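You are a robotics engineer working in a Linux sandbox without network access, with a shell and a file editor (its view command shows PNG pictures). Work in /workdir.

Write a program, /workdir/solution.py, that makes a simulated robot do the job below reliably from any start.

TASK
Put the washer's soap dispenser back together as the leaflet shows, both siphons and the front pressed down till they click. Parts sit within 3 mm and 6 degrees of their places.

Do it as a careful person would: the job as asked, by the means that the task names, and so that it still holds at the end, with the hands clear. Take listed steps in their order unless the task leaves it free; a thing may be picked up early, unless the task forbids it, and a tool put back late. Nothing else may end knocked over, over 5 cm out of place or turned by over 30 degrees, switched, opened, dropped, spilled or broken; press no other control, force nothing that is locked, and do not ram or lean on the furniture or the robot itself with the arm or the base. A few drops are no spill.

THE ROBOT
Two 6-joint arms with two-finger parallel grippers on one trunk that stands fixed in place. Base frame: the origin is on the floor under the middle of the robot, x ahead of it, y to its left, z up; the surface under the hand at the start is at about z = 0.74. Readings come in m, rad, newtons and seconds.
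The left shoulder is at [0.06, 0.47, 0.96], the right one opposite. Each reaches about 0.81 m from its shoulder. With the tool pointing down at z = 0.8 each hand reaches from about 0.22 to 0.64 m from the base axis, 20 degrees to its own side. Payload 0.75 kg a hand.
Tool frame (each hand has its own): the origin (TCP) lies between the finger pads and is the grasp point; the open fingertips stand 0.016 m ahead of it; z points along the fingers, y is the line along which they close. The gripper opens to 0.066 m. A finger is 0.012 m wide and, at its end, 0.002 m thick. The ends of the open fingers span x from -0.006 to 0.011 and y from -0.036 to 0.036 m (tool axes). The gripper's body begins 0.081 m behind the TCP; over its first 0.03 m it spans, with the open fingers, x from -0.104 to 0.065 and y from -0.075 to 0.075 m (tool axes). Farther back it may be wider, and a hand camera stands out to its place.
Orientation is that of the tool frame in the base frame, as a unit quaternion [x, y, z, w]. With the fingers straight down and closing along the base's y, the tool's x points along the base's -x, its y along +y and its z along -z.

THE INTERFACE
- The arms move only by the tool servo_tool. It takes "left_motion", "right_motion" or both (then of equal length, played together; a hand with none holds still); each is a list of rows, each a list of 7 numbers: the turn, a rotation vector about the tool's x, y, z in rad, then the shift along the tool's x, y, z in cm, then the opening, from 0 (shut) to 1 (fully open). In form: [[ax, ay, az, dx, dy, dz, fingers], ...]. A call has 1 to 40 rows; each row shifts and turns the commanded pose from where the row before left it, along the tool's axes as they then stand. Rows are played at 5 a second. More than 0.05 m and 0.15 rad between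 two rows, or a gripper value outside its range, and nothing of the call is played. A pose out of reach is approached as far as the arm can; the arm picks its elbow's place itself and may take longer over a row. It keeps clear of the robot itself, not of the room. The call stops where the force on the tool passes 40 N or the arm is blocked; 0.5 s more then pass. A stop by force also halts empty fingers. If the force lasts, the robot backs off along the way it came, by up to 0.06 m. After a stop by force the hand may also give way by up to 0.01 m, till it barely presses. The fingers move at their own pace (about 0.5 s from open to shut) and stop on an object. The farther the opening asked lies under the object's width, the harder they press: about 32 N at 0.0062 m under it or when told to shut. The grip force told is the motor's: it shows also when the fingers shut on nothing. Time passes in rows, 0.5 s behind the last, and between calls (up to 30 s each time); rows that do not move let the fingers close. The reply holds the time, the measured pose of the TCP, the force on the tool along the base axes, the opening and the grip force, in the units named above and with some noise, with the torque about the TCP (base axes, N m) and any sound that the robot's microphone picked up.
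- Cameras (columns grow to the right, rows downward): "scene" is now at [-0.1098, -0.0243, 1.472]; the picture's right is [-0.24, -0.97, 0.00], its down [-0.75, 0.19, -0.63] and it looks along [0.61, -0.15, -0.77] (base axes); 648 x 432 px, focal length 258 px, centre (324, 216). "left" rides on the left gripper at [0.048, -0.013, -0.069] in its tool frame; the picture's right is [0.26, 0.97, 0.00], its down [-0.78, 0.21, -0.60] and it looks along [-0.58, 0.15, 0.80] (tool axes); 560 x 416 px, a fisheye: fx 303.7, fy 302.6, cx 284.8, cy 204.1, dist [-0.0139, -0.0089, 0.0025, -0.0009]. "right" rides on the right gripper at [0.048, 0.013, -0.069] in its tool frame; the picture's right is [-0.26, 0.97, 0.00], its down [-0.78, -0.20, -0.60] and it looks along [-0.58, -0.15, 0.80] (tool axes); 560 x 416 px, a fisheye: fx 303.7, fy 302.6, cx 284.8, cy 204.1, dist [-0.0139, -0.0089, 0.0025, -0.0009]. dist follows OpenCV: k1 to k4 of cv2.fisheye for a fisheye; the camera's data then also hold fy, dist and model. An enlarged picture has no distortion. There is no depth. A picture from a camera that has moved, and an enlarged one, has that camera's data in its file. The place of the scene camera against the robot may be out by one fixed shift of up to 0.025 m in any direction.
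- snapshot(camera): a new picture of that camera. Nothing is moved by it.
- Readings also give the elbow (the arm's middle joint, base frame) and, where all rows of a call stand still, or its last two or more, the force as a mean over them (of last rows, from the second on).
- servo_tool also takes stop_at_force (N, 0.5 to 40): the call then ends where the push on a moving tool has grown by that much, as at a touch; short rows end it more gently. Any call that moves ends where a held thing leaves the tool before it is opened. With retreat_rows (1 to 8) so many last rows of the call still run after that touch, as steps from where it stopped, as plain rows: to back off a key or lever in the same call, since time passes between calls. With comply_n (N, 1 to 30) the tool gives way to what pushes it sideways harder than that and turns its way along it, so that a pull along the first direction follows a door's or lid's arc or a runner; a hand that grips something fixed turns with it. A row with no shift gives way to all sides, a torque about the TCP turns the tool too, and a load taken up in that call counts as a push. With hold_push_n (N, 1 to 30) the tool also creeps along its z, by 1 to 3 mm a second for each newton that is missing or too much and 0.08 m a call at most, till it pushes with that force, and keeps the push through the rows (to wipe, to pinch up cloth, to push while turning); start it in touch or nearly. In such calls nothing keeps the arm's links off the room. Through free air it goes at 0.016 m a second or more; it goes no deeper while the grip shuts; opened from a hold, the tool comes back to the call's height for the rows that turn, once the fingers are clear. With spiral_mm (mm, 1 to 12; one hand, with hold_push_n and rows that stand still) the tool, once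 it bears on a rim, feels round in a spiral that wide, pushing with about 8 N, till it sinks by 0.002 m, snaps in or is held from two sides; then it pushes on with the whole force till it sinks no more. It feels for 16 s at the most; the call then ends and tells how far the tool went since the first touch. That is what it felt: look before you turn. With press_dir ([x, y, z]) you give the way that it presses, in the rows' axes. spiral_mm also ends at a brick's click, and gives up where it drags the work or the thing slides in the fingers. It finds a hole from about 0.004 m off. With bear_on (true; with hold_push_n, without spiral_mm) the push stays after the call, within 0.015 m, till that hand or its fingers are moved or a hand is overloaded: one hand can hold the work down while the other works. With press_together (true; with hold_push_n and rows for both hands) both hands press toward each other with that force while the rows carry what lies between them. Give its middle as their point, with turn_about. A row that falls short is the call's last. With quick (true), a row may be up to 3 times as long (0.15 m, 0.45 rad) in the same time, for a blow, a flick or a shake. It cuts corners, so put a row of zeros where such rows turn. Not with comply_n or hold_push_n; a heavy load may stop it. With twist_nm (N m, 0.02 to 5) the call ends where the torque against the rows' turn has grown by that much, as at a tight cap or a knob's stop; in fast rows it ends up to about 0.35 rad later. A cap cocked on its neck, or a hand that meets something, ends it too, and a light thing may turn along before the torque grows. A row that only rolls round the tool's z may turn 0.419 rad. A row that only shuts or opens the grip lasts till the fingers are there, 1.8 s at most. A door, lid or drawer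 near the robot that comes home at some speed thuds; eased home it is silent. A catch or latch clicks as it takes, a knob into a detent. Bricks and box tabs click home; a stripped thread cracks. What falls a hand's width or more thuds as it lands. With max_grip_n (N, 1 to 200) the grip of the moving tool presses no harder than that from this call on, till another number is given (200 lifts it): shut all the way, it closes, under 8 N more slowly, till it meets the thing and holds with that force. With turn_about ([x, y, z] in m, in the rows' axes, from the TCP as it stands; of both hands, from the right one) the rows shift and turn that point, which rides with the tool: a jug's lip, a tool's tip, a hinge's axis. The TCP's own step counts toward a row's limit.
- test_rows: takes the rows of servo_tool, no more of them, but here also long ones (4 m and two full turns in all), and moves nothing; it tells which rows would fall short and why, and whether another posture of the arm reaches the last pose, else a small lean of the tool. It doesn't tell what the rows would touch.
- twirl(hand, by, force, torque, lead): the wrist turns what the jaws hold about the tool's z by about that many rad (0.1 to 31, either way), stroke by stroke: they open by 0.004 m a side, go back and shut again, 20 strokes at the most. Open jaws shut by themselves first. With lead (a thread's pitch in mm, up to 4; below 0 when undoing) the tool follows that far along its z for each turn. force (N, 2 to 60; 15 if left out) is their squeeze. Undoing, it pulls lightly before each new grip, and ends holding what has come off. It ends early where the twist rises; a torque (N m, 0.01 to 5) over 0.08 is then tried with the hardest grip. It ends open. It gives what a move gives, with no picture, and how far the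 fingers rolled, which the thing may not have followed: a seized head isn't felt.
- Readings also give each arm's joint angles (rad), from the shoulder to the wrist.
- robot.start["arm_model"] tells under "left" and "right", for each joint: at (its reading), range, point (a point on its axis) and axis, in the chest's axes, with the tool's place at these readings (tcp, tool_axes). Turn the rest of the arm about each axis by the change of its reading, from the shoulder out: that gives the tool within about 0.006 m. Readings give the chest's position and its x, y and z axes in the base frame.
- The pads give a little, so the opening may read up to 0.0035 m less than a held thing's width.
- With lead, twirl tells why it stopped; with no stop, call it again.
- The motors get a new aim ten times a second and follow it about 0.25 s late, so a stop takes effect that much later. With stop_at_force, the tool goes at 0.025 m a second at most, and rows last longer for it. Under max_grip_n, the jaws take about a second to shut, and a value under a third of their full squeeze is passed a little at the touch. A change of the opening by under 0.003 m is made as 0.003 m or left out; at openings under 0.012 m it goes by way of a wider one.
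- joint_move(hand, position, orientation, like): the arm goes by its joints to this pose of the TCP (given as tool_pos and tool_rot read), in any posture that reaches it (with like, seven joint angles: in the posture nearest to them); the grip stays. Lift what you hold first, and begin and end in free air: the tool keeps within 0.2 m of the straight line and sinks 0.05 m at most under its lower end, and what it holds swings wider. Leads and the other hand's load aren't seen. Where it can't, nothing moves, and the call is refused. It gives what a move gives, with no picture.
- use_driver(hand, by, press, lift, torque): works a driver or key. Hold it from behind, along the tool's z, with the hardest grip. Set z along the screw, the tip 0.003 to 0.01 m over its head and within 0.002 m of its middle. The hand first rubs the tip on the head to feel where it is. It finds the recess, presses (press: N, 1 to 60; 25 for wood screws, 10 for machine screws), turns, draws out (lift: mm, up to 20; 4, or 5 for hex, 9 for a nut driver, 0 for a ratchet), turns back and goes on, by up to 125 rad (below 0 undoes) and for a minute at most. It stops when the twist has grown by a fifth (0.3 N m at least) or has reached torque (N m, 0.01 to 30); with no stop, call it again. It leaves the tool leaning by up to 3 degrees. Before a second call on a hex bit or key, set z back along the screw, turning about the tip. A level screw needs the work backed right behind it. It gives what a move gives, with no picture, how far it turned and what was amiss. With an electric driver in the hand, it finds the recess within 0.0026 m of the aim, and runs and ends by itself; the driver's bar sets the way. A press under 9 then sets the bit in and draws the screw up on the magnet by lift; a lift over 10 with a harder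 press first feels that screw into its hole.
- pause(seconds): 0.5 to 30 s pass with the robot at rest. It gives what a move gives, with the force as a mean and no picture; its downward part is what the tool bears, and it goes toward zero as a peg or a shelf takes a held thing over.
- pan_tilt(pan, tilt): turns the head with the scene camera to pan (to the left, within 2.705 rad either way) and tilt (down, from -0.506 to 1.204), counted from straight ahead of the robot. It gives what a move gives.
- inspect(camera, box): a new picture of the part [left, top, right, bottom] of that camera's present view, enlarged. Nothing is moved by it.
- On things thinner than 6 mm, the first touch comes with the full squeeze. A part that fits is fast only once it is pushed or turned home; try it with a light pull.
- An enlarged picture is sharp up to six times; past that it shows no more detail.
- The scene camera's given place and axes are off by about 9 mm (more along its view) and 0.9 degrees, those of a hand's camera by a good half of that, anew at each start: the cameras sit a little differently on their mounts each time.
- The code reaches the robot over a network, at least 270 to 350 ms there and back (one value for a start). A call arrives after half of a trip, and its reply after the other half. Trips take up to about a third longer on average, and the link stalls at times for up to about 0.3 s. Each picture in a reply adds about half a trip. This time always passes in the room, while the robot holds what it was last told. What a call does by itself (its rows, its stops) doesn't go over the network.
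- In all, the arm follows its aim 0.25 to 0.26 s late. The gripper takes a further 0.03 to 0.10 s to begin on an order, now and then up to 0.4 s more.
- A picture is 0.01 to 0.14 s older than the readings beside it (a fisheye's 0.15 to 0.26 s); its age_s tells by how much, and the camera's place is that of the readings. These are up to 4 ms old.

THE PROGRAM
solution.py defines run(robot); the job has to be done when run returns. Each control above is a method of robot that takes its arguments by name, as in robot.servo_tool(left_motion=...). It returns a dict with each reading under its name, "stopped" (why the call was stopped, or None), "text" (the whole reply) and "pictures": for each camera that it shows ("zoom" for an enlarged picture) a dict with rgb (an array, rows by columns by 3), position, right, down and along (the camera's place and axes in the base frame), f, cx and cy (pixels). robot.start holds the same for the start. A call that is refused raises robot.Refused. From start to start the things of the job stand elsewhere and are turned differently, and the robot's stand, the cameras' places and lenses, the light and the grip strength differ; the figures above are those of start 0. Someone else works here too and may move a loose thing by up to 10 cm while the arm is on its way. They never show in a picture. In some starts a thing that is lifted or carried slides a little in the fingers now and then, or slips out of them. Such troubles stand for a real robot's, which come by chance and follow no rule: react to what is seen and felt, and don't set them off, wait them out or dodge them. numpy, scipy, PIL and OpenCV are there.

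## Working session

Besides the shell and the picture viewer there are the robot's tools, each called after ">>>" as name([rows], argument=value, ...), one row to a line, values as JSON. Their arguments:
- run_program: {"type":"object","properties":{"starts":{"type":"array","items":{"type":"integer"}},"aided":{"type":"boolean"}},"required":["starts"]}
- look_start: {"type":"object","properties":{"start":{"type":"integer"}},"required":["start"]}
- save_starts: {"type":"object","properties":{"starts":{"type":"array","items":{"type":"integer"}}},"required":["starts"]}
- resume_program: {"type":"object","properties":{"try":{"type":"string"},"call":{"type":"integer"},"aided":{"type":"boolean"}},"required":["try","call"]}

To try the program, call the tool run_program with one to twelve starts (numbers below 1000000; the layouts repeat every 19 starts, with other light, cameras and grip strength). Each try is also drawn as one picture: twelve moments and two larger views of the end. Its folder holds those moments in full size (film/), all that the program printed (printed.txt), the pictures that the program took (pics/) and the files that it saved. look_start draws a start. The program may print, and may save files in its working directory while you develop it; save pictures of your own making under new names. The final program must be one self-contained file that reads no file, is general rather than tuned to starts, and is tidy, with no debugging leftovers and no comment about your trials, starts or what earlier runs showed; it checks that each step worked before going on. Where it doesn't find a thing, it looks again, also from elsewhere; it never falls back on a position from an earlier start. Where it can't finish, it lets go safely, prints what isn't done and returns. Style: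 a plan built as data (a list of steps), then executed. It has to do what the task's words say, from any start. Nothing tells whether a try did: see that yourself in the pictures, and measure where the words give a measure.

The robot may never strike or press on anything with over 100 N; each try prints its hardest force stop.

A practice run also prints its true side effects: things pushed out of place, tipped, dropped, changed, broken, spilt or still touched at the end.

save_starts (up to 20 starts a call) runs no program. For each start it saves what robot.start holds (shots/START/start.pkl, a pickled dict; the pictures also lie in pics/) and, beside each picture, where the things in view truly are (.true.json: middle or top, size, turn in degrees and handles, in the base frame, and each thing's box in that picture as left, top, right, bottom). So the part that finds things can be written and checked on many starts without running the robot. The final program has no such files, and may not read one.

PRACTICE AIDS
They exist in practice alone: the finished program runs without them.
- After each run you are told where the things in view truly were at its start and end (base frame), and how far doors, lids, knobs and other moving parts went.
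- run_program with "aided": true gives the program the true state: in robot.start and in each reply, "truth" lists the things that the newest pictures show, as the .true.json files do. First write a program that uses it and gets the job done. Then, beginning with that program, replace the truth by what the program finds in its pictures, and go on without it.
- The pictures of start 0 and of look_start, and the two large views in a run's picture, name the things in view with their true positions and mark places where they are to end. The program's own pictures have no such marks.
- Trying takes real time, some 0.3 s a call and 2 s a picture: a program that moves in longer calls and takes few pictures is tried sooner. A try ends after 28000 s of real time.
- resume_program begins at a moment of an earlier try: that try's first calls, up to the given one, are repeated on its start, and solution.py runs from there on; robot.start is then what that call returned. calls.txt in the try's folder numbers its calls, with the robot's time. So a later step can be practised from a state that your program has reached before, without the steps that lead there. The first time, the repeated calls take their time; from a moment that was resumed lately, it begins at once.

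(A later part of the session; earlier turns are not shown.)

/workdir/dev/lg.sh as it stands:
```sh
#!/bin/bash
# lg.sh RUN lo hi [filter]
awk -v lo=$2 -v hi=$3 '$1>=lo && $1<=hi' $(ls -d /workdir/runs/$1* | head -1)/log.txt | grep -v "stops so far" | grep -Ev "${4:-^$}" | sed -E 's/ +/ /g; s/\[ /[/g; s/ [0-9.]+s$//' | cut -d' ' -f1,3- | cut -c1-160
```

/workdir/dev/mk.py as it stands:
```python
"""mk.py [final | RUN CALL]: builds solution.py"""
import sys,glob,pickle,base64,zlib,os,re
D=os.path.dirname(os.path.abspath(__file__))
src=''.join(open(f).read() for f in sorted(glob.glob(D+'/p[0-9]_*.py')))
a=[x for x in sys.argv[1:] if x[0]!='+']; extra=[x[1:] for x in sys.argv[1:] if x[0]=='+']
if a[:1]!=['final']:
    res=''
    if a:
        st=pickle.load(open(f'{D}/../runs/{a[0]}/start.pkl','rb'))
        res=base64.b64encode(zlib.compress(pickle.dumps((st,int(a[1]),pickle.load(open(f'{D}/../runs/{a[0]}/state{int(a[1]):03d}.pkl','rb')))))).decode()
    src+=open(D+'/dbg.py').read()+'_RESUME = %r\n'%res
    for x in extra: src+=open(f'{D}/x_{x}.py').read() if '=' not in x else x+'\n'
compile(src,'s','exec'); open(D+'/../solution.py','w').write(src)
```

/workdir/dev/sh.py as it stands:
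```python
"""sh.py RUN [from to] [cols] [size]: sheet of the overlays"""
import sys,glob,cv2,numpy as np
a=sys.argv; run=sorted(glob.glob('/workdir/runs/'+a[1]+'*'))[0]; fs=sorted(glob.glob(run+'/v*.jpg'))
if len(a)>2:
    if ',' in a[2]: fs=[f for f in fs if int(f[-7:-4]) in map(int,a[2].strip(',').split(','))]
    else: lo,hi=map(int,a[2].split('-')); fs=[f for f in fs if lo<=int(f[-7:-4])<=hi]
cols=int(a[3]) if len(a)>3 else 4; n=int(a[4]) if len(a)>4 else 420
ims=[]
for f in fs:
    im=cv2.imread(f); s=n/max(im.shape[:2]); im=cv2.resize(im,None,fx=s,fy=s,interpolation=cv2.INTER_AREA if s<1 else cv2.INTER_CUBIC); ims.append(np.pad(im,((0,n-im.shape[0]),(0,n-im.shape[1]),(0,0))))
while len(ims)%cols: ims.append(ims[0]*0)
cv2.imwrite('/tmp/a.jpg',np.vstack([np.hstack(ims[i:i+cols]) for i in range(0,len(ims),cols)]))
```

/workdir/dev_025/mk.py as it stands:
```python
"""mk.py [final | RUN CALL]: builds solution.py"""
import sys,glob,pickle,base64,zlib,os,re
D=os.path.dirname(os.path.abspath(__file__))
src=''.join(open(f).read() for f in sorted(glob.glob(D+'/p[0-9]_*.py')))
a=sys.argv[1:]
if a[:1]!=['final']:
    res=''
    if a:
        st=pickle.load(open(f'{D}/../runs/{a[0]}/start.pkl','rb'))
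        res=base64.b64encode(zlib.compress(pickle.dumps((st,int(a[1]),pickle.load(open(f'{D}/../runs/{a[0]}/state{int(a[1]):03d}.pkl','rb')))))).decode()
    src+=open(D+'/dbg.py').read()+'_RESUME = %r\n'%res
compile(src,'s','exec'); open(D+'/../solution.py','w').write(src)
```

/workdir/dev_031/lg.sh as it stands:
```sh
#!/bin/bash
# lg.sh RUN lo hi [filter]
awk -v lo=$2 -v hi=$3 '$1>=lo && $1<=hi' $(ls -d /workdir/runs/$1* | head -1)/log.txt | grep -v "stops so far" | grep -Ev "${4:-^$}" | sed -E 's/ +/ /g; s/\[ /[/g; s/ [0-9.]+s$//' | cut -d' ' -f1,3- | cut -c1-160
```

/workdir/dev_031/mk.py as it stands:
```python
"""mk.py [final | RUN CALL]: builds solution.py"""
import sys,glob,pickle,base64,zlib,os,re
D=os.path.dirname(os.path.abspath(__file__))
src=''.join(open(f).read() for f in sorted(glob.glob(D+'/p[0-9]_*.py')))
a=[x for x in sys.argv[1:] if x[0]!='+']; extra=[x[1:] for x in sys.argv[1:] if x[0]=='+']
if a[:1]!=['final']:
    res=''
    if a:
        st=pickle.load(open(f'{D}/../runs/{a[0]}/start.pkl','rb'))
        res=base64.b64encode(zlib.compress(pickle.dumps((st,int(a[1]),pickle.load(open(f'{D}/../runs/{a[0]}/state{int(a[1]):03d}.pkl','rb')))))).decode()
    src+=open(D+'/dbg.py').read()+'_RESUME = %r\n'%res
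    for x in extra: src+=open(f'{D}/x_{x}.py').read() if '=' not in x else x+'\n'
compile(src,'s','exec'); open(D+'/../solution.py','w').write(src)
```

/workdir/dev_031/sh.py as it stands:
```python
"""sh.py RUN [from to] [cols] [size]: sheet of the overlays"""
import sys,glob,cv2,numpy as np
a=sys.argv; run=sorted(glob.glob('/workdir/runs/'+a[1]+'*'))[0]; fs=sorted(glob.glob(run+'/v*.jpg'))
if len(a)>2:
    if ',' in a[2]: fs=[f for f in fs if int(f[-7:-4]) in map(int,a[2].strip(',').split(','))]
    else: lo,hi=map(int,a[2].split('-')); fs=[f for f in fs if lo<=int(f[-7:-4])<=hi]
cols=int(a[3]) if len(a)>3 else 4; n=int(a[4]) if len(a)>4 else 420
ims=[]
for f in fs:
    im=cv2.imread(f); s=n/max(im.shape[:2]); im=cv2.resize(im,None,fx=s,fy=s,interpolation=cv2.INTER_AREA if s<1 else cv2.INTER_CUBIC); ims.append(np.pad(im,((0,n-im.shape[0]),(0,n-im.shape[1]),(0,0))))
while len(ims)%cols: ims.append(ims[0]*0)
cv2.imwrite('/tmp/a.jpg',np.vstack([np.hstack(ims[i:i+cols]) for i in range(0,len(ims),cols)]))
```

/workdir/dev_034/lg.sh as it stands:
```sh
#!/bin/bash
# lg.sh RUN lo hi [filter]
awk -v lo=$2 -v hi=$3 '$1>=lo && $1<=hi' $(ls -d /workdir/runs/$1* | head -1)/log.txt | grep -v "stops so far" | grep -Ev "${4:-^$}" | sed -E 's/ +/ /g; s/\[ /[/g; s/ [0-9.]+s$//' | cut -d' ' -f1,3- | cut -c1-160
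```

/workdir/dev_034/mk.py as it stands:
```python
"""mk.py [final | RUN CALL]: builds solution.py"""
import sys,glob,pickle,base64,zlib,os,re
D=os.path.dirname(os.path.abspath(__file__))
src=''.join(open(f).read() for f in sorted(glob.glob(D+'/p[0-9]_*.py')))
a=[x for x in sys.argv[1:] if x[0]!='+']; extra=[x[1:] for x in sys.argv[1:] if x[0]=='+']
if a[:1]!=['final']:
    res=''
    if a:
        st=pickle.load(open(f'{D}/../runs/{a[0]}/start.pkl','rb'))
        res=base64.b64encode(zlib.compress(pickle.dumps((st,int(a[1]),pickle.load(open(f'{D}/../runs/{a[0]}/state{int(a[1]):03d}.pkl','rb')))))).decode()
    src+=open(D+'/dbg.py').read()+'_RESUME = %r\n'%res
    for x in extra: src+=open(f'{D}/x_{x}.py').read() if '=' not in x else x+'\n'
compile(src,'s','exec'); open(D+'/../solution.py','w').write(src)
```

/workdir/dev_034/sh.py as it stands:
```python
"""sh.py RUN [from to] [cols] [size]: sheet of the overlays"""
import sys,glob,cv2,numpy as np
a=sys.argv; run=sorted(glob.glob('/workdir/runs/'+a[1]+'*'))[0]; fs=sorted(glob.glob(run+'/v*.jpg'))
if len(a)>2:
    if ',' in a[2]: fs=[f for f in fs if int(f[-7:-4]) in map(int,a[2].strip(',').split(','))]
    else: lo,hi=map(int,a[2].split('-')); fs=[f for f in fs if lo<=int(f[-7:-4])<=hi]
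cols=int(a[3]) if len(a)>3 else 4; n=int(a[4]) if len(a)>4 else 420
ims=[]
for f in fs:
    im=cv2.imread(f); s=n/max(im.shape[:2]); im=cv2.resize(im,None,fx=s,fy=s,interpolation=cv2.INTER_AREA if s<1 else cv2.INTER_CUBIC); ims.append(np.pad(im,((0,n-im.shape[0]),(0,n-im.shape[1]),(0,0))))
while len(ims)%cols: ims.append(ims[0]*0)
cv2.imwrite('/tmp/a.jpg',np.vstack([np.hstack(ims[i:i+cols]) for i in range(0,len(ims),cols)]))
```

```bash
cd /workdir/dev; python3 mk.py; tail -3 ../solution.py | cut -c1-100
```

```text
    except Exception: _log(_tb.format_exc()); print(_tb.format_exc()[-600:])
    finally: _flush()
_RESUME = ''
```

>>> run_program(starts=[39,40,41,42])

```text
start 39: the program ran to its end; ended at 657 s after 251 calls; force stops 0; side effects: none; picture: runs/037_start39/film.png
truly, at the start (base frame, m): soap dispenser middle [0.395, 0.146, 0.765], turned 0.0 degrees; soap divider middle [0.356, -0.314, 0.778], turned -93.0 degrees; prewash insert middle [0.42, -0.096, 0.778], turned 134.0 degrees; bleach siphon middle [0.331, -0.256, 0.774], turned 141.0 degrees; softener siphon middle [0.404, -0.243, 0.774], turned -93.0 degrees; dispenser front middle [0.353, -0.388, 0.786], turned -93.0 degrees; draining board middle [0.359, -0.256, 0.752], turned -93.0 degrees
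truly, at the end (base frame, m): soap dispenser middle [0.363, 0.101, 0.765], turned -90.0 degrees; soap divider middle [0.336, 0.121, 0.776], turned 90.0 degrees; prewash insert middle [0.393, 0.178, 0.776], turned -90.0 degrees; bleach siphon middle [0.394, 0.096, 0.775], turned 90.0 degrees; softener siphon middle [0.394, 0.023, 0.775], turned -90.0 degrees; dispenser front middle [0.363, -0.03, 0.78], turned -90.0 degrees; bottom letter boxes door middle [0.497, -0.656, 1.07], turned to 0.0 degrees (shut 0.0, open 105.0); draining board middle [0.361, -0.256, 0.752], turned -93.0 degrees; network plug middle [0.516, -0.488, 0.746], turned 90.0 degrees; teal t-shirt middle [0.58, 0.483, 0.781], its own corners (two of the hem, then the upper outer ends) [[0.644, 0.483, 0.746], [0.583, 0.48, 0.746], [0.545, 0.577, 0.746], [0.63, 0.402, 0.746]], the middle of its top edge [0.505, 0.512, 0.751], 18% lying open; network plug middle [0.516, -0.532, 0.746], turned 90.0 degrees; third letter boxes door middle [0.497, -0.656, 1.21], turned to 0.0 degrees (shut 0.0, open 105.0); power plug middle [0.518, -0.588, 0.745], turned 90.0 degrees; blue network lead middle [0.648, -0.51, 0.743]; power plug middle [0.518, -0.632, 0.745], turned 90.0 degrees; washing tub middle [0.665, 0.49, 0.777], turned 0.0 degrees
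truly, parts that move: bottom letter boxes door turns from 0 (shut) to 105 (open) degrees: 0 at the start, 0 to 0 on the way, 0 at the end; third letter boxes door turns from 0 (shut) to 105 (open) degrees: 0 at the start, 0 to 0 on the way, 0 at the end
The dispenser is put together.

start 40: the program ran to its end; ended at 737 s after 272 calls; force stops 0; side effects: none; picture: runs/037_start40/film.png
truly, at the start (base frame, m): soap dispenser middle [0.378, 0.171, 0.765], turned -103.0 degrees; soap divider middle [0.366, -0.328, 0.778], turned -100.0 degrees; prewash insert middle [0.314, -0.148, 0.778], turned -109.0 degrees; bleach siphon middle [0.335, -0.249, 0.774], turned -100.0 degrees; softener siphon middle [0.422, -0.263, 0.774], turned -100.0 degrees; dispenser front middle [0.354, -0.401, 0.786], turned -100.0 degrees; draining board middle [0.376, -0.271, 0.752], turned -100.0 degrees
truly, at the end (base frame, m): soap dispenser middle [0.389, 0.086, 0.765], turned -91.0 degrees; soap divider middle [0.363, 0.107, 0.776], turned 89.0 degrees; prewash insert middle [0.422, 0.162, 0.776], turned -91.0 degrees; bleach siphon middle [0.42, 0.08, 0.775], turned 89.0 degrees; softener siphon middle [0.418, 0.007, 0.775], turned 89.0 degrees; dispenser front middle [0.386, -0.045, 0.78], turned -91.0 degrees; bottom letter boxes door middle [0.497, -0.656, 1.07], turned to 0.0 degrees (shut 0.0, open 105.0); draining board middle [0.376, -0.271, 0.752], turned -100.0 degrees; network plug middle [0.516, -0.488, 0.746], turned 90.0 degrees; network plug middle [0.516, -0.532, 0.746], turned 90.0 degrees; teal t-shirt middle [0.579, 0.483, 0.781], its own corners (two of the hem, then the upper outer ends) [[0.644, 0.483, 0.746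], [0.583, 0.481, 0.746], [0.545, 0.577, 0.746], [0.63, 0.402, 0.746]], the middle of its top edge [0.504, 0.512, 0.751], 18% lying open; third letter boxes door middle [0.497, -0.656, 1.21], turned to 0.0 degrees (shut 0.0, open 105.0); power plug middle [0.518, -0.588, 0.745], turned 90.0 degrees; blue network lead middle [0.648, -0.51, 0.743]; power plug middle [0.518, -0.632, 0.745], turned 90.0 degrees; washing tub middle [0.665, 0.49, 0.777], turned 0.0 degrees
truly, parts that move: bottom letter boxes door turns from 0 (shut) to 105 (open) degrees: 0 at the start, 0 to 0 on the way, 0 at the end; third letter boxes door turns from 0 (shut) to 105 (open) degrees: 0 at the start, 0 to 0 on the way, 0 at the end; second letter boxes door turns from 0 (shut) to 105 (open) degrees: 0 at the start, 0 to 0 on the way, 0 at the end
The dispenser is put together.

start 41: the program ran to its end; ended at 687 s after 236 calls; force stops 0; side effects: none; picture: runs/037_start41/film.png
truly, at the start (base frame, m): soap dispenser middle [0.393, 0.175, 0.765], turned 146.0 degrees; soap divider middle [0.414, -0.297, 0.778], turned -95.0 degrees; prewash insert middle [0.37, -0.101, 0.778], turned 151.0 degrees; bleach siphon middle [0.393, -0.239, 0.774], turned -100.0 degrees; softener siphon middle [0.464, -0.229, 0.774], turned -95.0 degrees; dispenser front middle [0.406, -0.371, 0.786], turned -95.0 degrees; draining board middle [0.419, -0.24, 0.752], turned -95.0 degrees; network plug middle [0.566, -0.438, 0.746], turned 90.0 degrees; dispenser leaflet middle [0.761, -0.086, 0.873], turned -94.0 degrees; network plug middle [0.566, -0.482, 0.746], turned 90.0 degrees
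truly, at the end (base frame, m): soap dispenser middle [0.374, 0.108, 0.765], turned -139.0 degrees; soap divider middle [0.371, 0.141, 0.776], turned 41.0 degrees; prewash insert middle [0.453, 0.135, 0.776], turned -138.0 degrees; bleach siphon middle [0.391, 0.081, 0.775], turned 41.0 degrees; softener siphon middle [0.336, 0.033, 0.775], turned -139.0 degrees; dispenser front middle [0.406, -0.371, 0.786], turned -95.0 degrees; bottom letter boxes door middle [0.547, -0.606, 1.07], turned to 0.0 degrees (shut 0.0, open 105.0); draining board middle [0.419, -0.239, 0.752], turned -95.0 degrees; third letter boxes door middle [0.547, -0.606, 1.21], turned to 0.0 degrees (shut 0.0, open 105.0); network plug middle [0.566, -0.438, 0.746], turned 90.0 degrees; network plug middle [0.566, -0.482, 0.746], turned 90.0 degrees; teal t-shirt middle [0.63, 0.533, 0.781], its own corners (two of the hem, then the upper outer ends) [[0.694, 0.533, 0.746], [0.633, 0.53, 0.746], [0.595, 0.627, 0.746], [0.68, 0.452, 0.746]], the middle of its top edge [0.555, 0.562, 0.751], 18% lying open; blue network lead middle [0.698, -0.46, 0.743]; second letter boxes door middle [0.547, -0.606, 1.35], turned to 0.0 degrees (shut 0.0, open 105.0); black power lead middle [0.698, -0.56, 0.742]; washing tub middle [0.715, 0.54, 0.777], turned 0.0 degrees
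truly, parts that move: bottom letter boxes door turns from 0 (shut) to 105 (open) degrees: 0 at the start, 0 to 0 on the way, 0 at the end; third letter boxes door turns from 0 (shut) to 105 (open) degrees: 0 at the start, 0 to 0 on the way, 0 at the end; second letter boxes door turns from 0 (shut) to 105 (open) degrees: 0 at the start, 0 to 0 on the way, 0 at the end
Trouble: the left hand was stopped: stopped in row 17 (left hand): the held thing left the tool; the commanded pose is now the measured one
Trouble: the tray is not where it was
Trouble: the tray is not where it was
Trouble: the tray is not where it was
Trouble: the tray is not where it was
Trouble: the tray is not where it was
Not done: bring_tray end on; put_in front; clear_away

start 42: the program ran to its end; ended at 813 s after 292 calls; force stops 1, the hardest at 44 N; side effects: none; picture: runs/037_start42/film.png
truly, at the start (base frame, m): soap dispenser middle [0.412, 0.12, 0.765], turned -8.0 degrees; soap divider middle [0.412, -0.342, 0.778], turned -87.0 degrees; prewash insert middle [0.351, -0.148, 0.778], turned -33.0 degrees; bleach siphon middle [0.365, -0.271, 0.774], turned -87.0 degrees; softener siphon middle [0.437, -0.256, 0.774], turned -106.0 degrees; dispenser front middle [0.416, -0.416, 0.786], turned -87.0 degrees; draining board middle [0.41, -0.284, 0.752], turned -87.0 degrees; network plug middle [0.516, -0.488, 0.746], turned 90.0 degrees
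truly, at the end (base frame, m): soap dispenser middle [0.402, 0.079, 0.765], turned -88.0 degrees; soap divider middle [0.375, 0.098, 0.776], turned -88.0 degrees; prewash insert middle [0.43, 0.156, 0.776], turned 92.0 degrees; bleach siphon middle [0.434, 0.075, 0.775], turned -88.0 degrees; softener siphon middle [0.436, 0.002, 0.775], turned 91.0 degrees; dispenser front middle [0.407, -0.052, 0.78], turned -88.0 degrees; bottom letter boxes door middle [0.497, -0.656, 1.07], turned to 0.0 degrees (shut 0.0, open 105.0); draining board middle [0.419, -0.281, 0.752], turned -87.0 degrees; network plug middle [0.516, -0.488, 0.746], turned 90.0 degrees; teal t-shirt middle [0.58, 0.483, 0.781], its own corners (two of the hem, then the upper outer ends) [[0.644, 0.483, 0.746], [0.583, 0.48, 0.746], [0.545, 0.577, 0.746], [0.63, 0.402, 0.746]], the middle of its top edge [0.505, 0.512, 0.751], 18% lying open; network plug middle [0.516, -0.532, 0.746], turned 90.0 degrees; third letter boxes door middle [0.497, -0.656, 1.21], turned to 0.0 degrees (shut 0.0, open 105.0); power plug middle [0.518, -0.588, 0.745], turned 90.0 degrees; blue network lead middle [0.648, -0.51, 0.743]; power plug middle [0.518, -0.632, 0.745], turned 90.0 degrees; washing tub middle [0.665, 0.49, 0.777], turned 0.0 degrees
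truly, parts that move: bottom letter boxes door turns from 0 (shut) to 105 (open) degrees: 0 at the start, 0 to 0 on the way, 0 at the end; third letter boxes door turns from 0 (shut) to 105 (open) degrees: 0 at the start, 0 to 0 on the way, 0 at the end; second letter boxes door turns from 0 (shut) to 105 (open) degrees: 0 at the start, 0 to 0 on the way, 0 at the end
Trouble: the softener siphon is not where it was
Trouble: the right hand was stopped: stopped in row 6 (right hand): the force on the tool passed its limit at 44 N (the readings are from after the stop); the commanded pose is now the measured one
The dispenser is put together.
```

```bash
cd /workdir; python3 dev/sm.py 37; grep -n "==" runs/037_start41/log.txt | tail -14
```

```text
# 037_start39 251   657
     9 survey t0.78 p0.67 | 
    11 bring_tr t0.59 | 
    31 insert p0.72 h0.71 t0.65 | z48 L5(0.7,0.1) s1 s-1 s1 s-1 press4 [-0 3 -0 0 0 1]
    64 bleach s p0.69 h0.67 t0.64 | z48 z52 L8(-0.5,-0.2) s-2 s0 s-0 click18
   104 softener p0.73 h0.67 t0.69 | z48 L11(0.1,0.2) s-1 s-2 s-1 click16
   144 divider p0.61 h0.59 t0.54 | z60 L7(0.1,-0.3) s-1 s-1 s1 s-0 press4 [-0 -0 -1 0 -0 -0]
   178 bring_tr t0.58 | 
   197 front p0.61 t0.66 h0.64 | z66 z68 L9(14.1,-0.) s2 s2 s1 s2 s1 s0 s1 s-2 click16
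# 037_start40 272   737
     6 survey t0.83 p0.55 | 
     8 bring_tr t0.59 | 
    27 insert p0.70 h0.71 t0.68 | z49 L6(-0.,-0.3) s-1 s-1 s0 s-1 press4 [-1 3 -1 -0 -0 0]
    62 bleach s p0.67 h0.68 t0.66 | z48 L6(0.6,-0.2) s1 s0 s-0 click18
   104 softener p0.73 h0.61 t0.67 | z48 L13(0.7,-0.4) s1 s0 s-0 click16
   151 divider p0.68 h0.81 t0.59 | z55 L8(-0.1,-0.6) s-1 s-1 s-0 s-2 press4 [-0 -0 -1 -0 0 0]
   187 bring_tr t0.63 | 
   208 front p0.63 t0.71 h0.59 | z66 L12(14.2,0.6) s0 s0 s-4 s-4 s-4 s-5 s-5 s-5 s-5 s-4 s-0 s0 s-2 click16
# 037_start41 236   687
     6 survey t0.83 p0.68 | 
     8 bring_tr t0.54 | 
    25 insert p0.71 h0.71 t0.62 | z47 z53 L5(0.3,0.1) s2 s2 s2 s-0 press4 [-0 2 -1 -0 -1 -0]
    59 bleach s p0.65 h0.68 t0.65 | z48 L8(-0.2,-0.2) s-1 s-2 s-1 click22
    99 softener p0.72 h0.74 t0.70 | z51 L7(0.3,0.) s-1 s-0 s-1 click16
   143 divider p0.68 h0.69 t0.62 | z56 L8(0.5,-0.6) s-0 s1 s-0 s0 press4 [-1 0 -1 -0 0 -0]
   182 bring_tr t0.60 | @199 the left hand was stopped: stopped in row 17 (left hand): the held thing left the tool; t
   202 bring_tr t0.10 | @209 the tray is not where it was
   209 recover t0.80 | 
   213 bring_tr t0.12 | @216 the tray is not where it was
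   216 recover t0.80 | 
   219 bring_tr t0.14 | @222 the tray is not where it was
   222 recover t0.80 | 
   225 bring_tr t0.14 | @228 the tray is not where it was
   228 recover t0.80 | 
   231 bring_tr t0.14 | @234 the tray is not where it was
# 037_start42 292   813
     9 survey t0.80 p0.64 | 
    11 bring_tr t0.57 | 
    34 insert p0.67 h0.77 t0.66 | z48 L11(-1.1,-0.3) s1 s1 s1 s-1 press4 [-1 2 -1 -1 0 1]
    78 bleach s p0.71 h0.68 t0.70 | z48 L8(0.3,-0.4) s1 s1 s0 click20
   115 softener p0.12 | @122 the softener siphon is not where it was
   122 recover p0.31 | 
   129 softener p0.80 | @135 row 6 (right hand): the force on the tool passed i
   135 recover p0.37 | 
   143 softener p0.76 h0.58 t0.66 | z48 L5(0.,-0.6) s0 s0 s-1 click12
   181 divider p0.62 h0.50 t0.64 | z55 L6(0.1,-0.4) s-1 s1 s-1 s1 press4 [-0 -0 -1 0 -0 0]
   216 bring_tr t0.60 | 
   239 front p0.61 t0.71 h0.66 | z67 L7(13.2,0.4) s1 s1 s-2 s-2 s-1 s1 s0 s-0 click24
82: 59   154 == put_in bleach siphon
128: 99   259 == put_in softener siphon
174:143   368 == put_in divider
217:182   468 == bring_tray end on
232:199   526 == recover
236:202   540 == bring_tray end on
246:209   566 == recover
250:213   584 == bring_tray end on
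255:216   596 == recover
258:219   610 == bring_tray end on
263:222   622 == recover
266:225   635 == bring_tray end on
271:228   648 == recover
274:231   661 == bring_tray end on
```

```bash
cd /workdir; dev/lg.sh 037_start41 182 222; python3 dev/sh.py 037_start41 182-216 4 400
```

```text
182 find divider q0.69 m5.2 (385.6 56.9 742.6) yaw 179.9 tilt 0.6 d [-2.6 -0.2 -0.7] mm [-0.2 0.5 -0.5] deg
182 off_seat divider [-0.6 0.3 -0.7] mm [-0.3 0.5 -0.2] deg
182 == bring_tray end on
183 move (420.0 -380.0 1020.0) yaw 0.0 tilt 0.0 bend 1.66 miss [-3.1 1.6 1.9] mm [1.1 -0.4 -0.2] deg
185 move (354.7 25.5 864.0) yaw -179.9 tilt 0.0 bend 1.08 miss [0.9 0.1 -2.1] mm [0.5 -0. 0.6] deg
186 find tray q0.60 m10.0 (366.4 28.4 737.9) yaw -179.4 tilt 0.4 d [0.2 -0.7 -1.2] mm [0.2 0.3 0.5] deg
186 level bias [-2.4 1.3 5.3]
187 grip 21.0 -> 20.5
192 settle x5 bend 1.14 miss [-1.3 -0.6 -1.2] mm [-0.1 -0.1 -0.1] deg
193 find tray q0.65 m9.8 (366.3 27.6 737.8) yaw 179.9 tilt 0.1 d [-0.8 -0.2 -0.2] mm [-0. -0. -0.2] deg
194 shift [0. -0. -10.2] short [-0.1 0.8 -1.2] F [1.5 -0.1 4.5]
195 find tray q0.66 m8.9 (366.2 27.6 737.8) yaw 179.8 tilt 0.2 d [-0.1 -0. -0. ] mm [-0.1 -0. -0. ] deg
196 grip 0.0 -> 2.6
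197 move (354.2 23.5 807.0) yaw 180.0 tilt 0.1 bend 1.13 miss [-1.1 1.3 -5.9] mm [0.5 0.5 -0.2] deg
198 move (366.2 102.8 807.0) yaw -179.7 tilt 0.1 bend 1.49 miss [-3.3 -0.7 -3.8] mm [0.4 0.5 -0.3] deg
199 > stopped in row 17 (left hand): the held thing left the tool; the commanded pose is now the measured one
199 !! TROUBLE the left hand was stopped: stopped in row 17 (left hand): the held thing left the tool; the commanded pose is now the measured one
199 == recover
200 grip 15.0 -> 14.9
201 move (373.7 96.4 864.0) yaw -129.7 tilt 0.7 bend 1.39 miss [-1. 0.6 -2.4] mm [0. 0.1 -0.1] deg
202 move (420.0 330.0 1020.0) yaw 0.0 tilt 0.0 bend 1.60 miss [-0.9 -1.3 -1.3] mm [-0.7 0.4 -0.2] deg
202 == bring_tray end on
204 move (366.5 103.6 864.0) yaw -179.9 tilt 0.0 bend 1.45 miss [0.3 1.3 -2.7] mm [0. 0.2 0.3] deg
205 find tray q0.10 m-2.6 (365.3 98.9 735.0) yaw -169.8 tilt 0.3 d [-12.7 -8.2 -2.8] mm [0.1 -0.3 10. ] deg
205 find tray q0.40 m2.7 (445.5 173.3 731.3) yaw -139.3 tilt 1.7 d [67.5 66.2 -6.4] mm [-1.1 -1.2 40.6] deg
205 level bias [-1.2 2.6 -35.2]
206 grip 21.0 -> 21.1
208 settle x2 bend 1.15 miss [0.2 -0.1 -0.8] mm [-0.1 0.1 0.1] deg
209 find tray q0.32 m0.9 (482.1 105.7 727.7) yaw -179.6 tilt 0.9 d [12.1 -1.1 -3.1] mm [1.2 -0.3 0.3] deg
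209 find tray q0.39 m2.6 (432.6 157.8 724.4) yaw -179.9 tilt 2.2 d [-37.5 50.9 -6.5] mm [-1.3 0.2 0. ] deg
209 !! TROUBLE the tray is not where it was
209 == recover
210 move (457.2 104.3 864.0) yaw -179.9 tilt 0.8 bend 1.08 miss [0.2 -1. -2.3] mm [0.1 0.1 0.3] deg
212 move (420.0 330.0 1020.0) yaw 0.0 tilt 0.0 bend 1.61 miss [-2.3 -2.7 0.1] mm [-0.7 0.4 -0.1] deg
213 find tray q0.80 m23.6 (372.7 107.7 740.9) yaw -139.1 tilt 0.4 d [-97.3 0.9 0.9] mm [0. -0.5 -139.1] deg
213 == bring_tray end on
215 move (366.1 97.9 864.0) yaw -139.1 tilt 0.4 bend 1.44 miss [1.4 -0.4 0.3] mm [-0.3 -0.1 0.7] deg
216 find tray q0.12 m-2.3 (374.6 140.8 746.4) yaw -133.2 tilt 2.7 d [1.9 33. 5.5] mm [-2.1 1.5 5.9] deg
216 find tray q0.21 m0.9 (376.6 97.6 739.0) yaw -176.5 tilt 2.7 d [4. -10.1 -1.8] mm [3. 0.9 -37.3] deg
216 !! TROUBLE the tray is not where it was
216 == recover
218 move (420.0 330.0 1020.0) yaw 0.0 tilt 0.0 bend 1.61 miss [-0.9 -1. 1.7] mm [-0.7 0.3 0.3] deg
219 find tray q0.80 m23.4 (372.3 107.6 741.3) yaw -139.1 tilt 0.4 d [-0.3 -0.2 1.3] mm [-0. -0.5 -139.1] deg
219 == bring_tray end on
221 move (365.8 97.8 864.0) yaw -139.1 tilt 0.4 bend 1.44 miss [0.9 -0.3 1.6] mm [-0.1 -0.1 0.6] deg
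222 find tray q0.14 m-2.2 (371.4 132.9 739.4) yaw -132.2 tilt 3.5 d [-1. 25.3 -1.9] mm [-3.1 -0.1 7. ] deg
222 find tray q0.15 m-0.5 (376.6 92.8 736.3) yaw -175.9 tilt 0.2 d [4.3 -14.7 -5. ] mm [0.4 -0.2 -36.8] deg
222 !! TROUBLE the tray is not where it was
222 == recover
```

View /tmp/a.jpg

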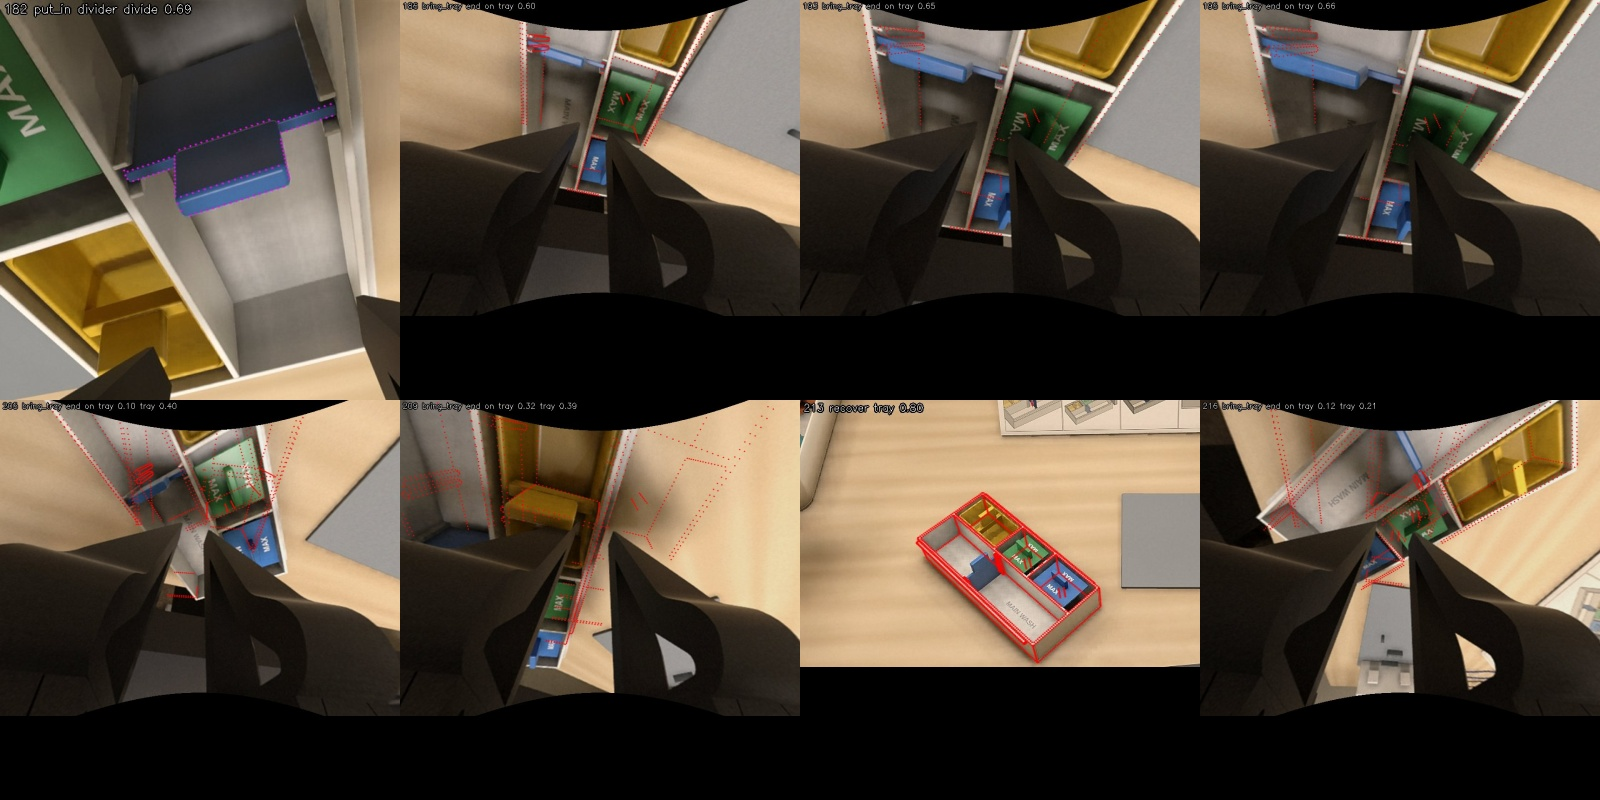

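```bash
cd /workdir; dev/lg.sh 037_start42 115 152 | cut -c1-150; python3 dev/sh.py 037_start42 116-150 4 400
```

```text
115 move (374.5 -20.9 864.4) yaw -2.2 tilt 15.7 bend 1.19 miss [-0. -0.4 -3.1] mm [0. -0.1 0.1] deg
115 == put_in softener siphon
115 choose right tab True thick 6.0 hold [1.1 0. 56.6] tool (438.5 -255.9 801.2) yaw 73.0 tilt 15.2
116 grip 24.0 -> 23.8
117 move (437.6 -255.8 864.4) yaw 73.0 tilt 15.2 bend 1.83 miss [1. 4.5 2.8] mm [0.7 -0.4 0.1] deg
118 find softener siphon q0.79 m8.7 (436.1 -256.0 743.5) yaw 72.1 tilt 1.0 d [-2.9 0.9 -1.1] mm [1.1 0.6 -0.8] deg
119 grip 24.0 -> 23.8
121 settle x2 bend 1.88 miss [-0.3 0.1 -0.2] mm [-0.1 0.1 -0.2] deg
122 find softener siphon q0.12 m-1.2 (442.4 -267.4 743.2) yaw 70.2 tilt 0.9 d [6.2 -11.3 -0.3] mm [-0.1 0.5 -1.9] deg
122 find softener siphon q0.26 m0.9 (454.3 -238.8 733.5) yaw 64.0 tilt 1.0 d [18.2 17.2 -10. ] mm [-0.2 -0.4 -8.1] deg
122 !! TROUBLE the softener siphon is not where it was
122 == recover
123 move (436.4 -256.7 864.3) yaw 71.8 tilt 15.9 bend 1.85 miss [-1.9 1.2 -2.1] mm [0.2 0.2 0.4] deg
124 move (420.0 -380.0 1020.0) yaw 0.0 tilt 0.0 bend 1.64 miss [-0.6 1.3 -3.4] mm [0.4 -0.3 -0. ] deg
125 find divider q0.73 m8.3 (421.2 -348.0 731.7) yaw 91.1 tilt 0.8 d [6.9 -4.4 -9.9] mm [0. -0.5 1. ] deg
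125 find softener siphon q0.76 m3.26 (462.3 -211.1 753.2) yaw 66.1 tilt 55.8 scan
125 find softener siphon q0.70 m2.96 (447.2 -205.3 772.8) yaw 5.1 tilt 99.4 scan
125 find softener siphon q0.56 m2.46 (468.5 -276.6 751.8) yaw -158.2 tilt 78.4 scan
126 grip 66.0 -> 65.8
127 move (470.2 -232.2 881.2) yaw 0.0 tilt 0.0 bend 1.44 miss [-0.7 -0.3 -3.3] mm [0.3 -0.1 -0.2] deg
129 move (420.0 -380.0 1020.0) yaw 0.0 tilt 0.0 bend 1.64 miss [-0.2 2.8 -2.7] mm [0.3 -0.2 0.4] deg
129 find divider q0.66 m6.7 (407.3 -345.2 740.7) yaw 90.5 tilt 1.1 d [-7. -1.6 -0.9] mm [1.7 0.5 0.5] deg
129 find softener siphon q0.67 m2.52 (438.3 -267.9 789.6) yaw 64.1 tilt 125.1 scan
129 find softener siphon q0.31 m1.88 (444.7 -265.4 733.4) yaw -120.2 tilt 54.2 scan
129 find softener siphon q0.38 m1.78 (448.5 -264.5 792.4) yaw 156.6 tilt 140.6 scan
129 second_look 3.15 t55 3.13 t55 3.13 t55 3.11 t55 2.42 t125 2.42 t125 2.41 t125 2.38 t46
129 == put_in softener siphon
129 choose right tab True thick 6.0 hold [-1.9 0. 56.2] tool (443.6 -257.6 779.9) yaw -115.8 tilt 45.2
130 grip 24.0 -> 24.4
132 move (423.2 -300.8 856.8) yaw -115.8 tilt 45.2 bend 2.26 miss [-1.7 0.1 -2.2] mm [0.1 0.7 -0.2] deg
133 find softener siphon q0.80 m9.1 (469.5 -202.4 758.0) yaw 64.7 tilt 56.9 d [5.7 12.5 8.5] mm [1.7 -0.3 0.8] deg
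134 grip 24.0 -> 24.4
135 > stopped in row 6 (right hand): the force on the tool passed its limit at 44 N (the readings are from after the stop); the commanded pose is now 
135 !! TROUBLE the right hand was stopped: stopped in row 6 (right hand): the force on the tool passed its limit at 44 N (the readings are from after 
135 == recover
136 move (448.8 -265.1 856.1) yaw -114.0 tilt 48.0 bend 2.17 miss [-4.2 -0.1 -2.5] mm [0.2 1.4 -0.2] deg
138 move (420.0 -380.0 1020.0) yaw 0.0 tilt 0.0 bend 1.63 miss [-2.8 0.2 -4.7] mm [-0. 1.8 -0.5] deg
139 find divider q0.74 m8.5 (431.3 -346.0 730.5) yaw 91.5 tilt 0.7 d [17. -2.4 -11.1] mm [0.1 -0.3 1.4] deg
139 find softener siphon q0.75 m3.24 (470.9 -208.6 753.1) yaw 66.3 tilt 55.7 scan
139 find softener siphon q0.69 m2.89 (459.8 -205.0 767.9) yaw 5.5 tilt 101.2 scan
139 find softener siphon q0.57 m2.50 (477.7 -273.9 751.6) yaw -157.9 tilt 78.2 scan
140 grip 66.0 -> 65.9
141 move (478.8 -229.6 881.2) yaw 0.0 tilt 0.0 bend 1.39 miss [-4.1 -5. -6.4] mm [-0.3 1.9 -1. ] deg
143 move (420.0 -380.0 1020.0) yaw 0.0 tilt 0.0 bend 1.62 miss [-1.1 -0.8 -3.7] mm [0.2 1.7 -0.5] deg
143 find divider q0.65 m6.5 (416.5 -344.0 744.1) yaw 93.0 tilt 2.6 d [2.2 -0.4 2.5] mm [-1.7 1.2 2.9] deg
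143 find softener siphon q0.68 m2.56 (447.4 -265.4 790.0) yaw 64.8 tilt 125.0 scan
143 find softener siphon q0.38 m1.93 (464.3 -216.0 727.4) yaw -33.3 tilt 42.5 scan
143 find softener siphon q0.37 m1.88 (455.4 -252.7 774.9) yaw 103.7 tilt 151.1 scan
143 second_look 3.14 t55 3.13 t55 3.12 t55 3.08 t55 2.44 t125 2.43 t125 2.42 t125 2.27 t125
143 == put_in softener siphon
143 choose right tab True thick 6.0 hold [-2.3 0. 56.9] tool (453.3 -253.4 784.2) yaw -115.2 tilt 20.3
144 grip 24.0 -> 24.4
145 move (433.8 -295.4 861.8) yaw -115.2 tilt 20.3 bend 1.99 miss [-4.1 -2.3 -4.1] mm [0.2 1.5 -0.7] deg
146 find softener siphon q0.87 m9.7 (473.4 -206.8 750.6) yaw -115.5 tilt 55.5 d [1. 5.3 0.7] mm [0.4 0.6 0.2] deg
147 grip 24.0 -> 24.4
150 settle x3 bend 1.92 miss [-0.5 0.4 -1.2] mm [-0.1 0.2 0.5] deg
151 find softener siphon q0.83 m9.8 (473.4 -207.9 751.1) yaw -115.5 tilt 55.8 d [-0.1 -1.1 0.5] mm [0.4 0.2 0.2] deg
```

View /tmp/a.jpg

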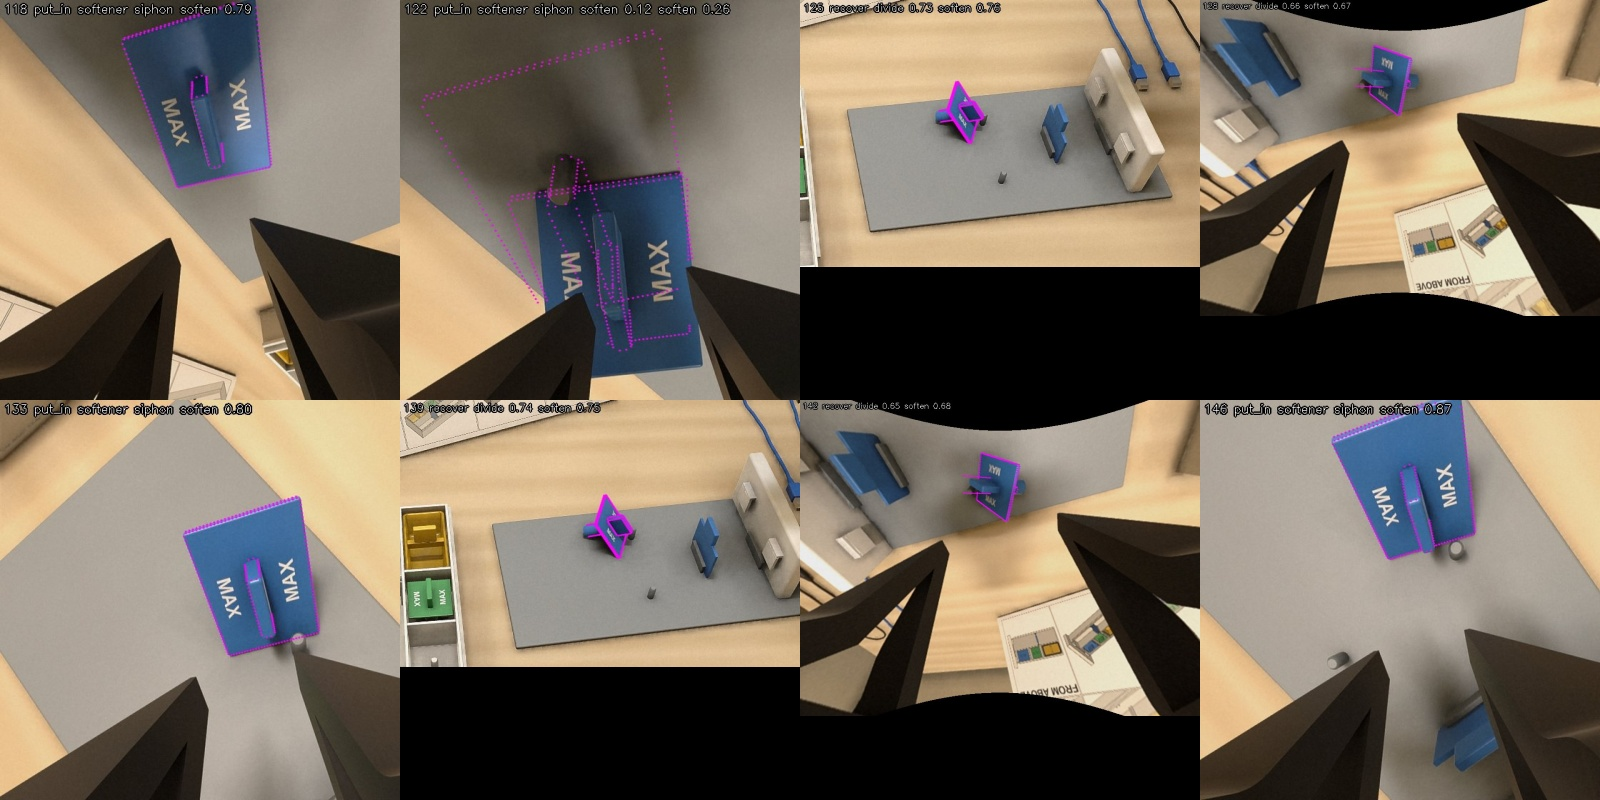

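```bash
cd /workdir; for s in 39 40 42; do echo "# $s"; awk '/== put_in front/{on=1} on' runs/037_start$s/log.txt | grep -E "move|sweep|choose" | sed -E 's/ +/ /g; s/miss.*//' | head -14; done; cat dev/x_drop.py | head -5
```

```text
# 39
197 507 choose right tab True thick 18.0 hold [ 4. 3.5 75. ] tool (349.5 -396.4 823.4) yaw -1.7 tilt 0.8
199 514 move (349.0 -395.7 886.4) yaw -1.7 tilt 0.8 bend 2.19 
211 539 move (355.3 -392.3 863.7) yaw -3.6 tilt 3.0 bend 2.20 
212 545 move (349.7 -387.1 864.0) yaw -89.0 tilt 0.1 bend 2.19 
213 550 move (345.1 -125.3 863.8) yaw -89.0 tilt 0.1 bend 1.56 
214 557 move (351.3 -125.7 863.9) yaw 1.0 tilt 0.7 bend 1.53 
215 561 move (350.6 -85.7 863.5) yaw 1.0 tilt 0.7 bend 1.37 
217 564 move (353.1 -88.4 864.9) yaw 0.5 tilt 3.5 bend 1.36 
218 569 move (369.4 -57.1 862.7) yaw -0.0 tilt 0.0 bend 1.18 
221 582 move (451.3 142.1 902.5) yaw -125.0 tilt 38.0 bend 1.26 
248 639 move (369.7 -41.4 864.0) yaw 0.5 tilt 0.5 bend 1.11 
250 650 move (420.0 330.0 1020.0) yaw 0.0 tilt 0.0 bend 1.54 
251 657 move (420.0 -380.0 1020.0) yaw 0.0 tilt 0.0 bend 1.63 
# 40
208 560 choose right tab True thick 18.0 hold [ 4. 3.5 75. ] tool (346.7 -406.4 821.9) yaw -10.1 tilt 0.4
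210 568 move (346.2 -406.3 884.9) yaw -10.1 tilt 0.4 bend 2.23 
224 600 move (355.9 -404.5 867.4) yaw -9.6 tilt 3.1 bend 2.24 
225 607 move (351.5 -402.1 867.5) yaw -95.4 tilt 0.1 bend 2.21 
226 612 move (376.4 -139.8 864.8) yaw -95.4 tilt 0.1 bend 1.55 
227 618 move (383.8 -139.9 864.9) yaw -1.8 tilt 0.9 bend 1.53 
228 623 move (385.1 -99.9 865.0) yaw -1.8 tilt 0.9 bend 1.36 
230 627 move (389.8 -102.6 864.4) yaw -1.7 tilt 2.3 bend 1.35 
231 631 move (389.3 -63.3 863.4) yaw -0.7 tilt 0.1 bend 1.19 
234 644 move (471.8 134.9 902.1) yaw -125.7 tilt 38.0 bend 1.05 
269 719 move (391.1 -51.2 864.0) yaw -0.2 tilt 0.5 bend 1.14 
271 731 move (420.0 330.0 1020.0) yaw 0.0 tilt 0.0 bend 1.63 
272 737 move (420.0 -380.0 1020.0) yaw 0.0 tilt 0.0 bend 1.66 
# 42
239 670 choose right tab True thick 18.0 hold [ 4. 3.5 75. ] tool (422.5 -411.4 818.3) yaw 1.9 tilt 0.2
241 677 move (422.4 -411.2 881.3) yaw 1.9 tilt 0.2 bend 1.97 
250 696 move (439.8 -418.1 864.1) yaw 0.8 tilt 0.9 bend 1.89 
251 702 move (433.6 -415.9 864.2) yaw -86.0 tilt 0.6 bend 1.92 
252 707 move (414.0 -134.9 864.2) yaw -86.0 tilt 0.6 bend 1.37 
253 713 move (420.0 -136.4 864.1) yaw 0.9 tilt 0.4 bend 1.34 
254 718 move (419.3 -96.4 864.3) yaw 0.9 tilt 0.4 bend 1.16 
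256 721 move (421.8 -97.0 864.0) yaw 0.5 tilt 0.7 bend 1.14 
257 724 move (415.4 -74.7 863.9) yaw -0.1 tilt 0.6 bend 1.07 
260 737 move (497.7 124.5 903.2) yaw -125.1 tilt 38.0 bend 0.90 
289 796 move (411.7 -61.5 864.0) yaw 0.4 tilt 0.6 bend 1.02 
291 807 move (420.0 330.0 1020.0) yaw 0.0 tilt 0.0 bend 1.57 
292 813 move (420.0 -380.0 1020.0) yaw 0.0 tilt 0.0 bend 1.64 
_TRUE = {"insert": "prewash insert", "divider": "soap divider", "front": "dispenser front"}
_lower = Job.lower
def _truth(self, name):
    truth = self.left.robot._r.snapshot(camera="scene").get("truth"); _S["n"] += 1
    if truth:
```

```bash
cd /workdir; cat runs/03[147]_*/log.txt runs/02[3-7]_*/log.txt | grep "level bias" | sed -E 's/.*\[//; s/\]//' | python3 -c "
import sys,numpy as np
a=np.array([[float(x) for x in l.split()] for l in sys.stdin]); n=np.linalg.norm(a,axis=1); print(len(a),np.sort(n)[-15:], np.percentile(n,[50,90,99]))"; grep -h -B3 "held thing left" runs/03[147]_*/log.txt runs/02[3-7]_*/log.txt runs/035*/log.txt | grep -c "left hand"
```

```text
428 [ 5.32634959  5.47357287  5.51905789  5.59374651  5.8146367   5.90338886
  5.96154342  6.00166644  6.10245852  6.31901891  6.36396103  6.37259759
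  6.71192968  7.06965346 35.3162852 ] [2.48394847 3.80420743 6.35182666]
4
```

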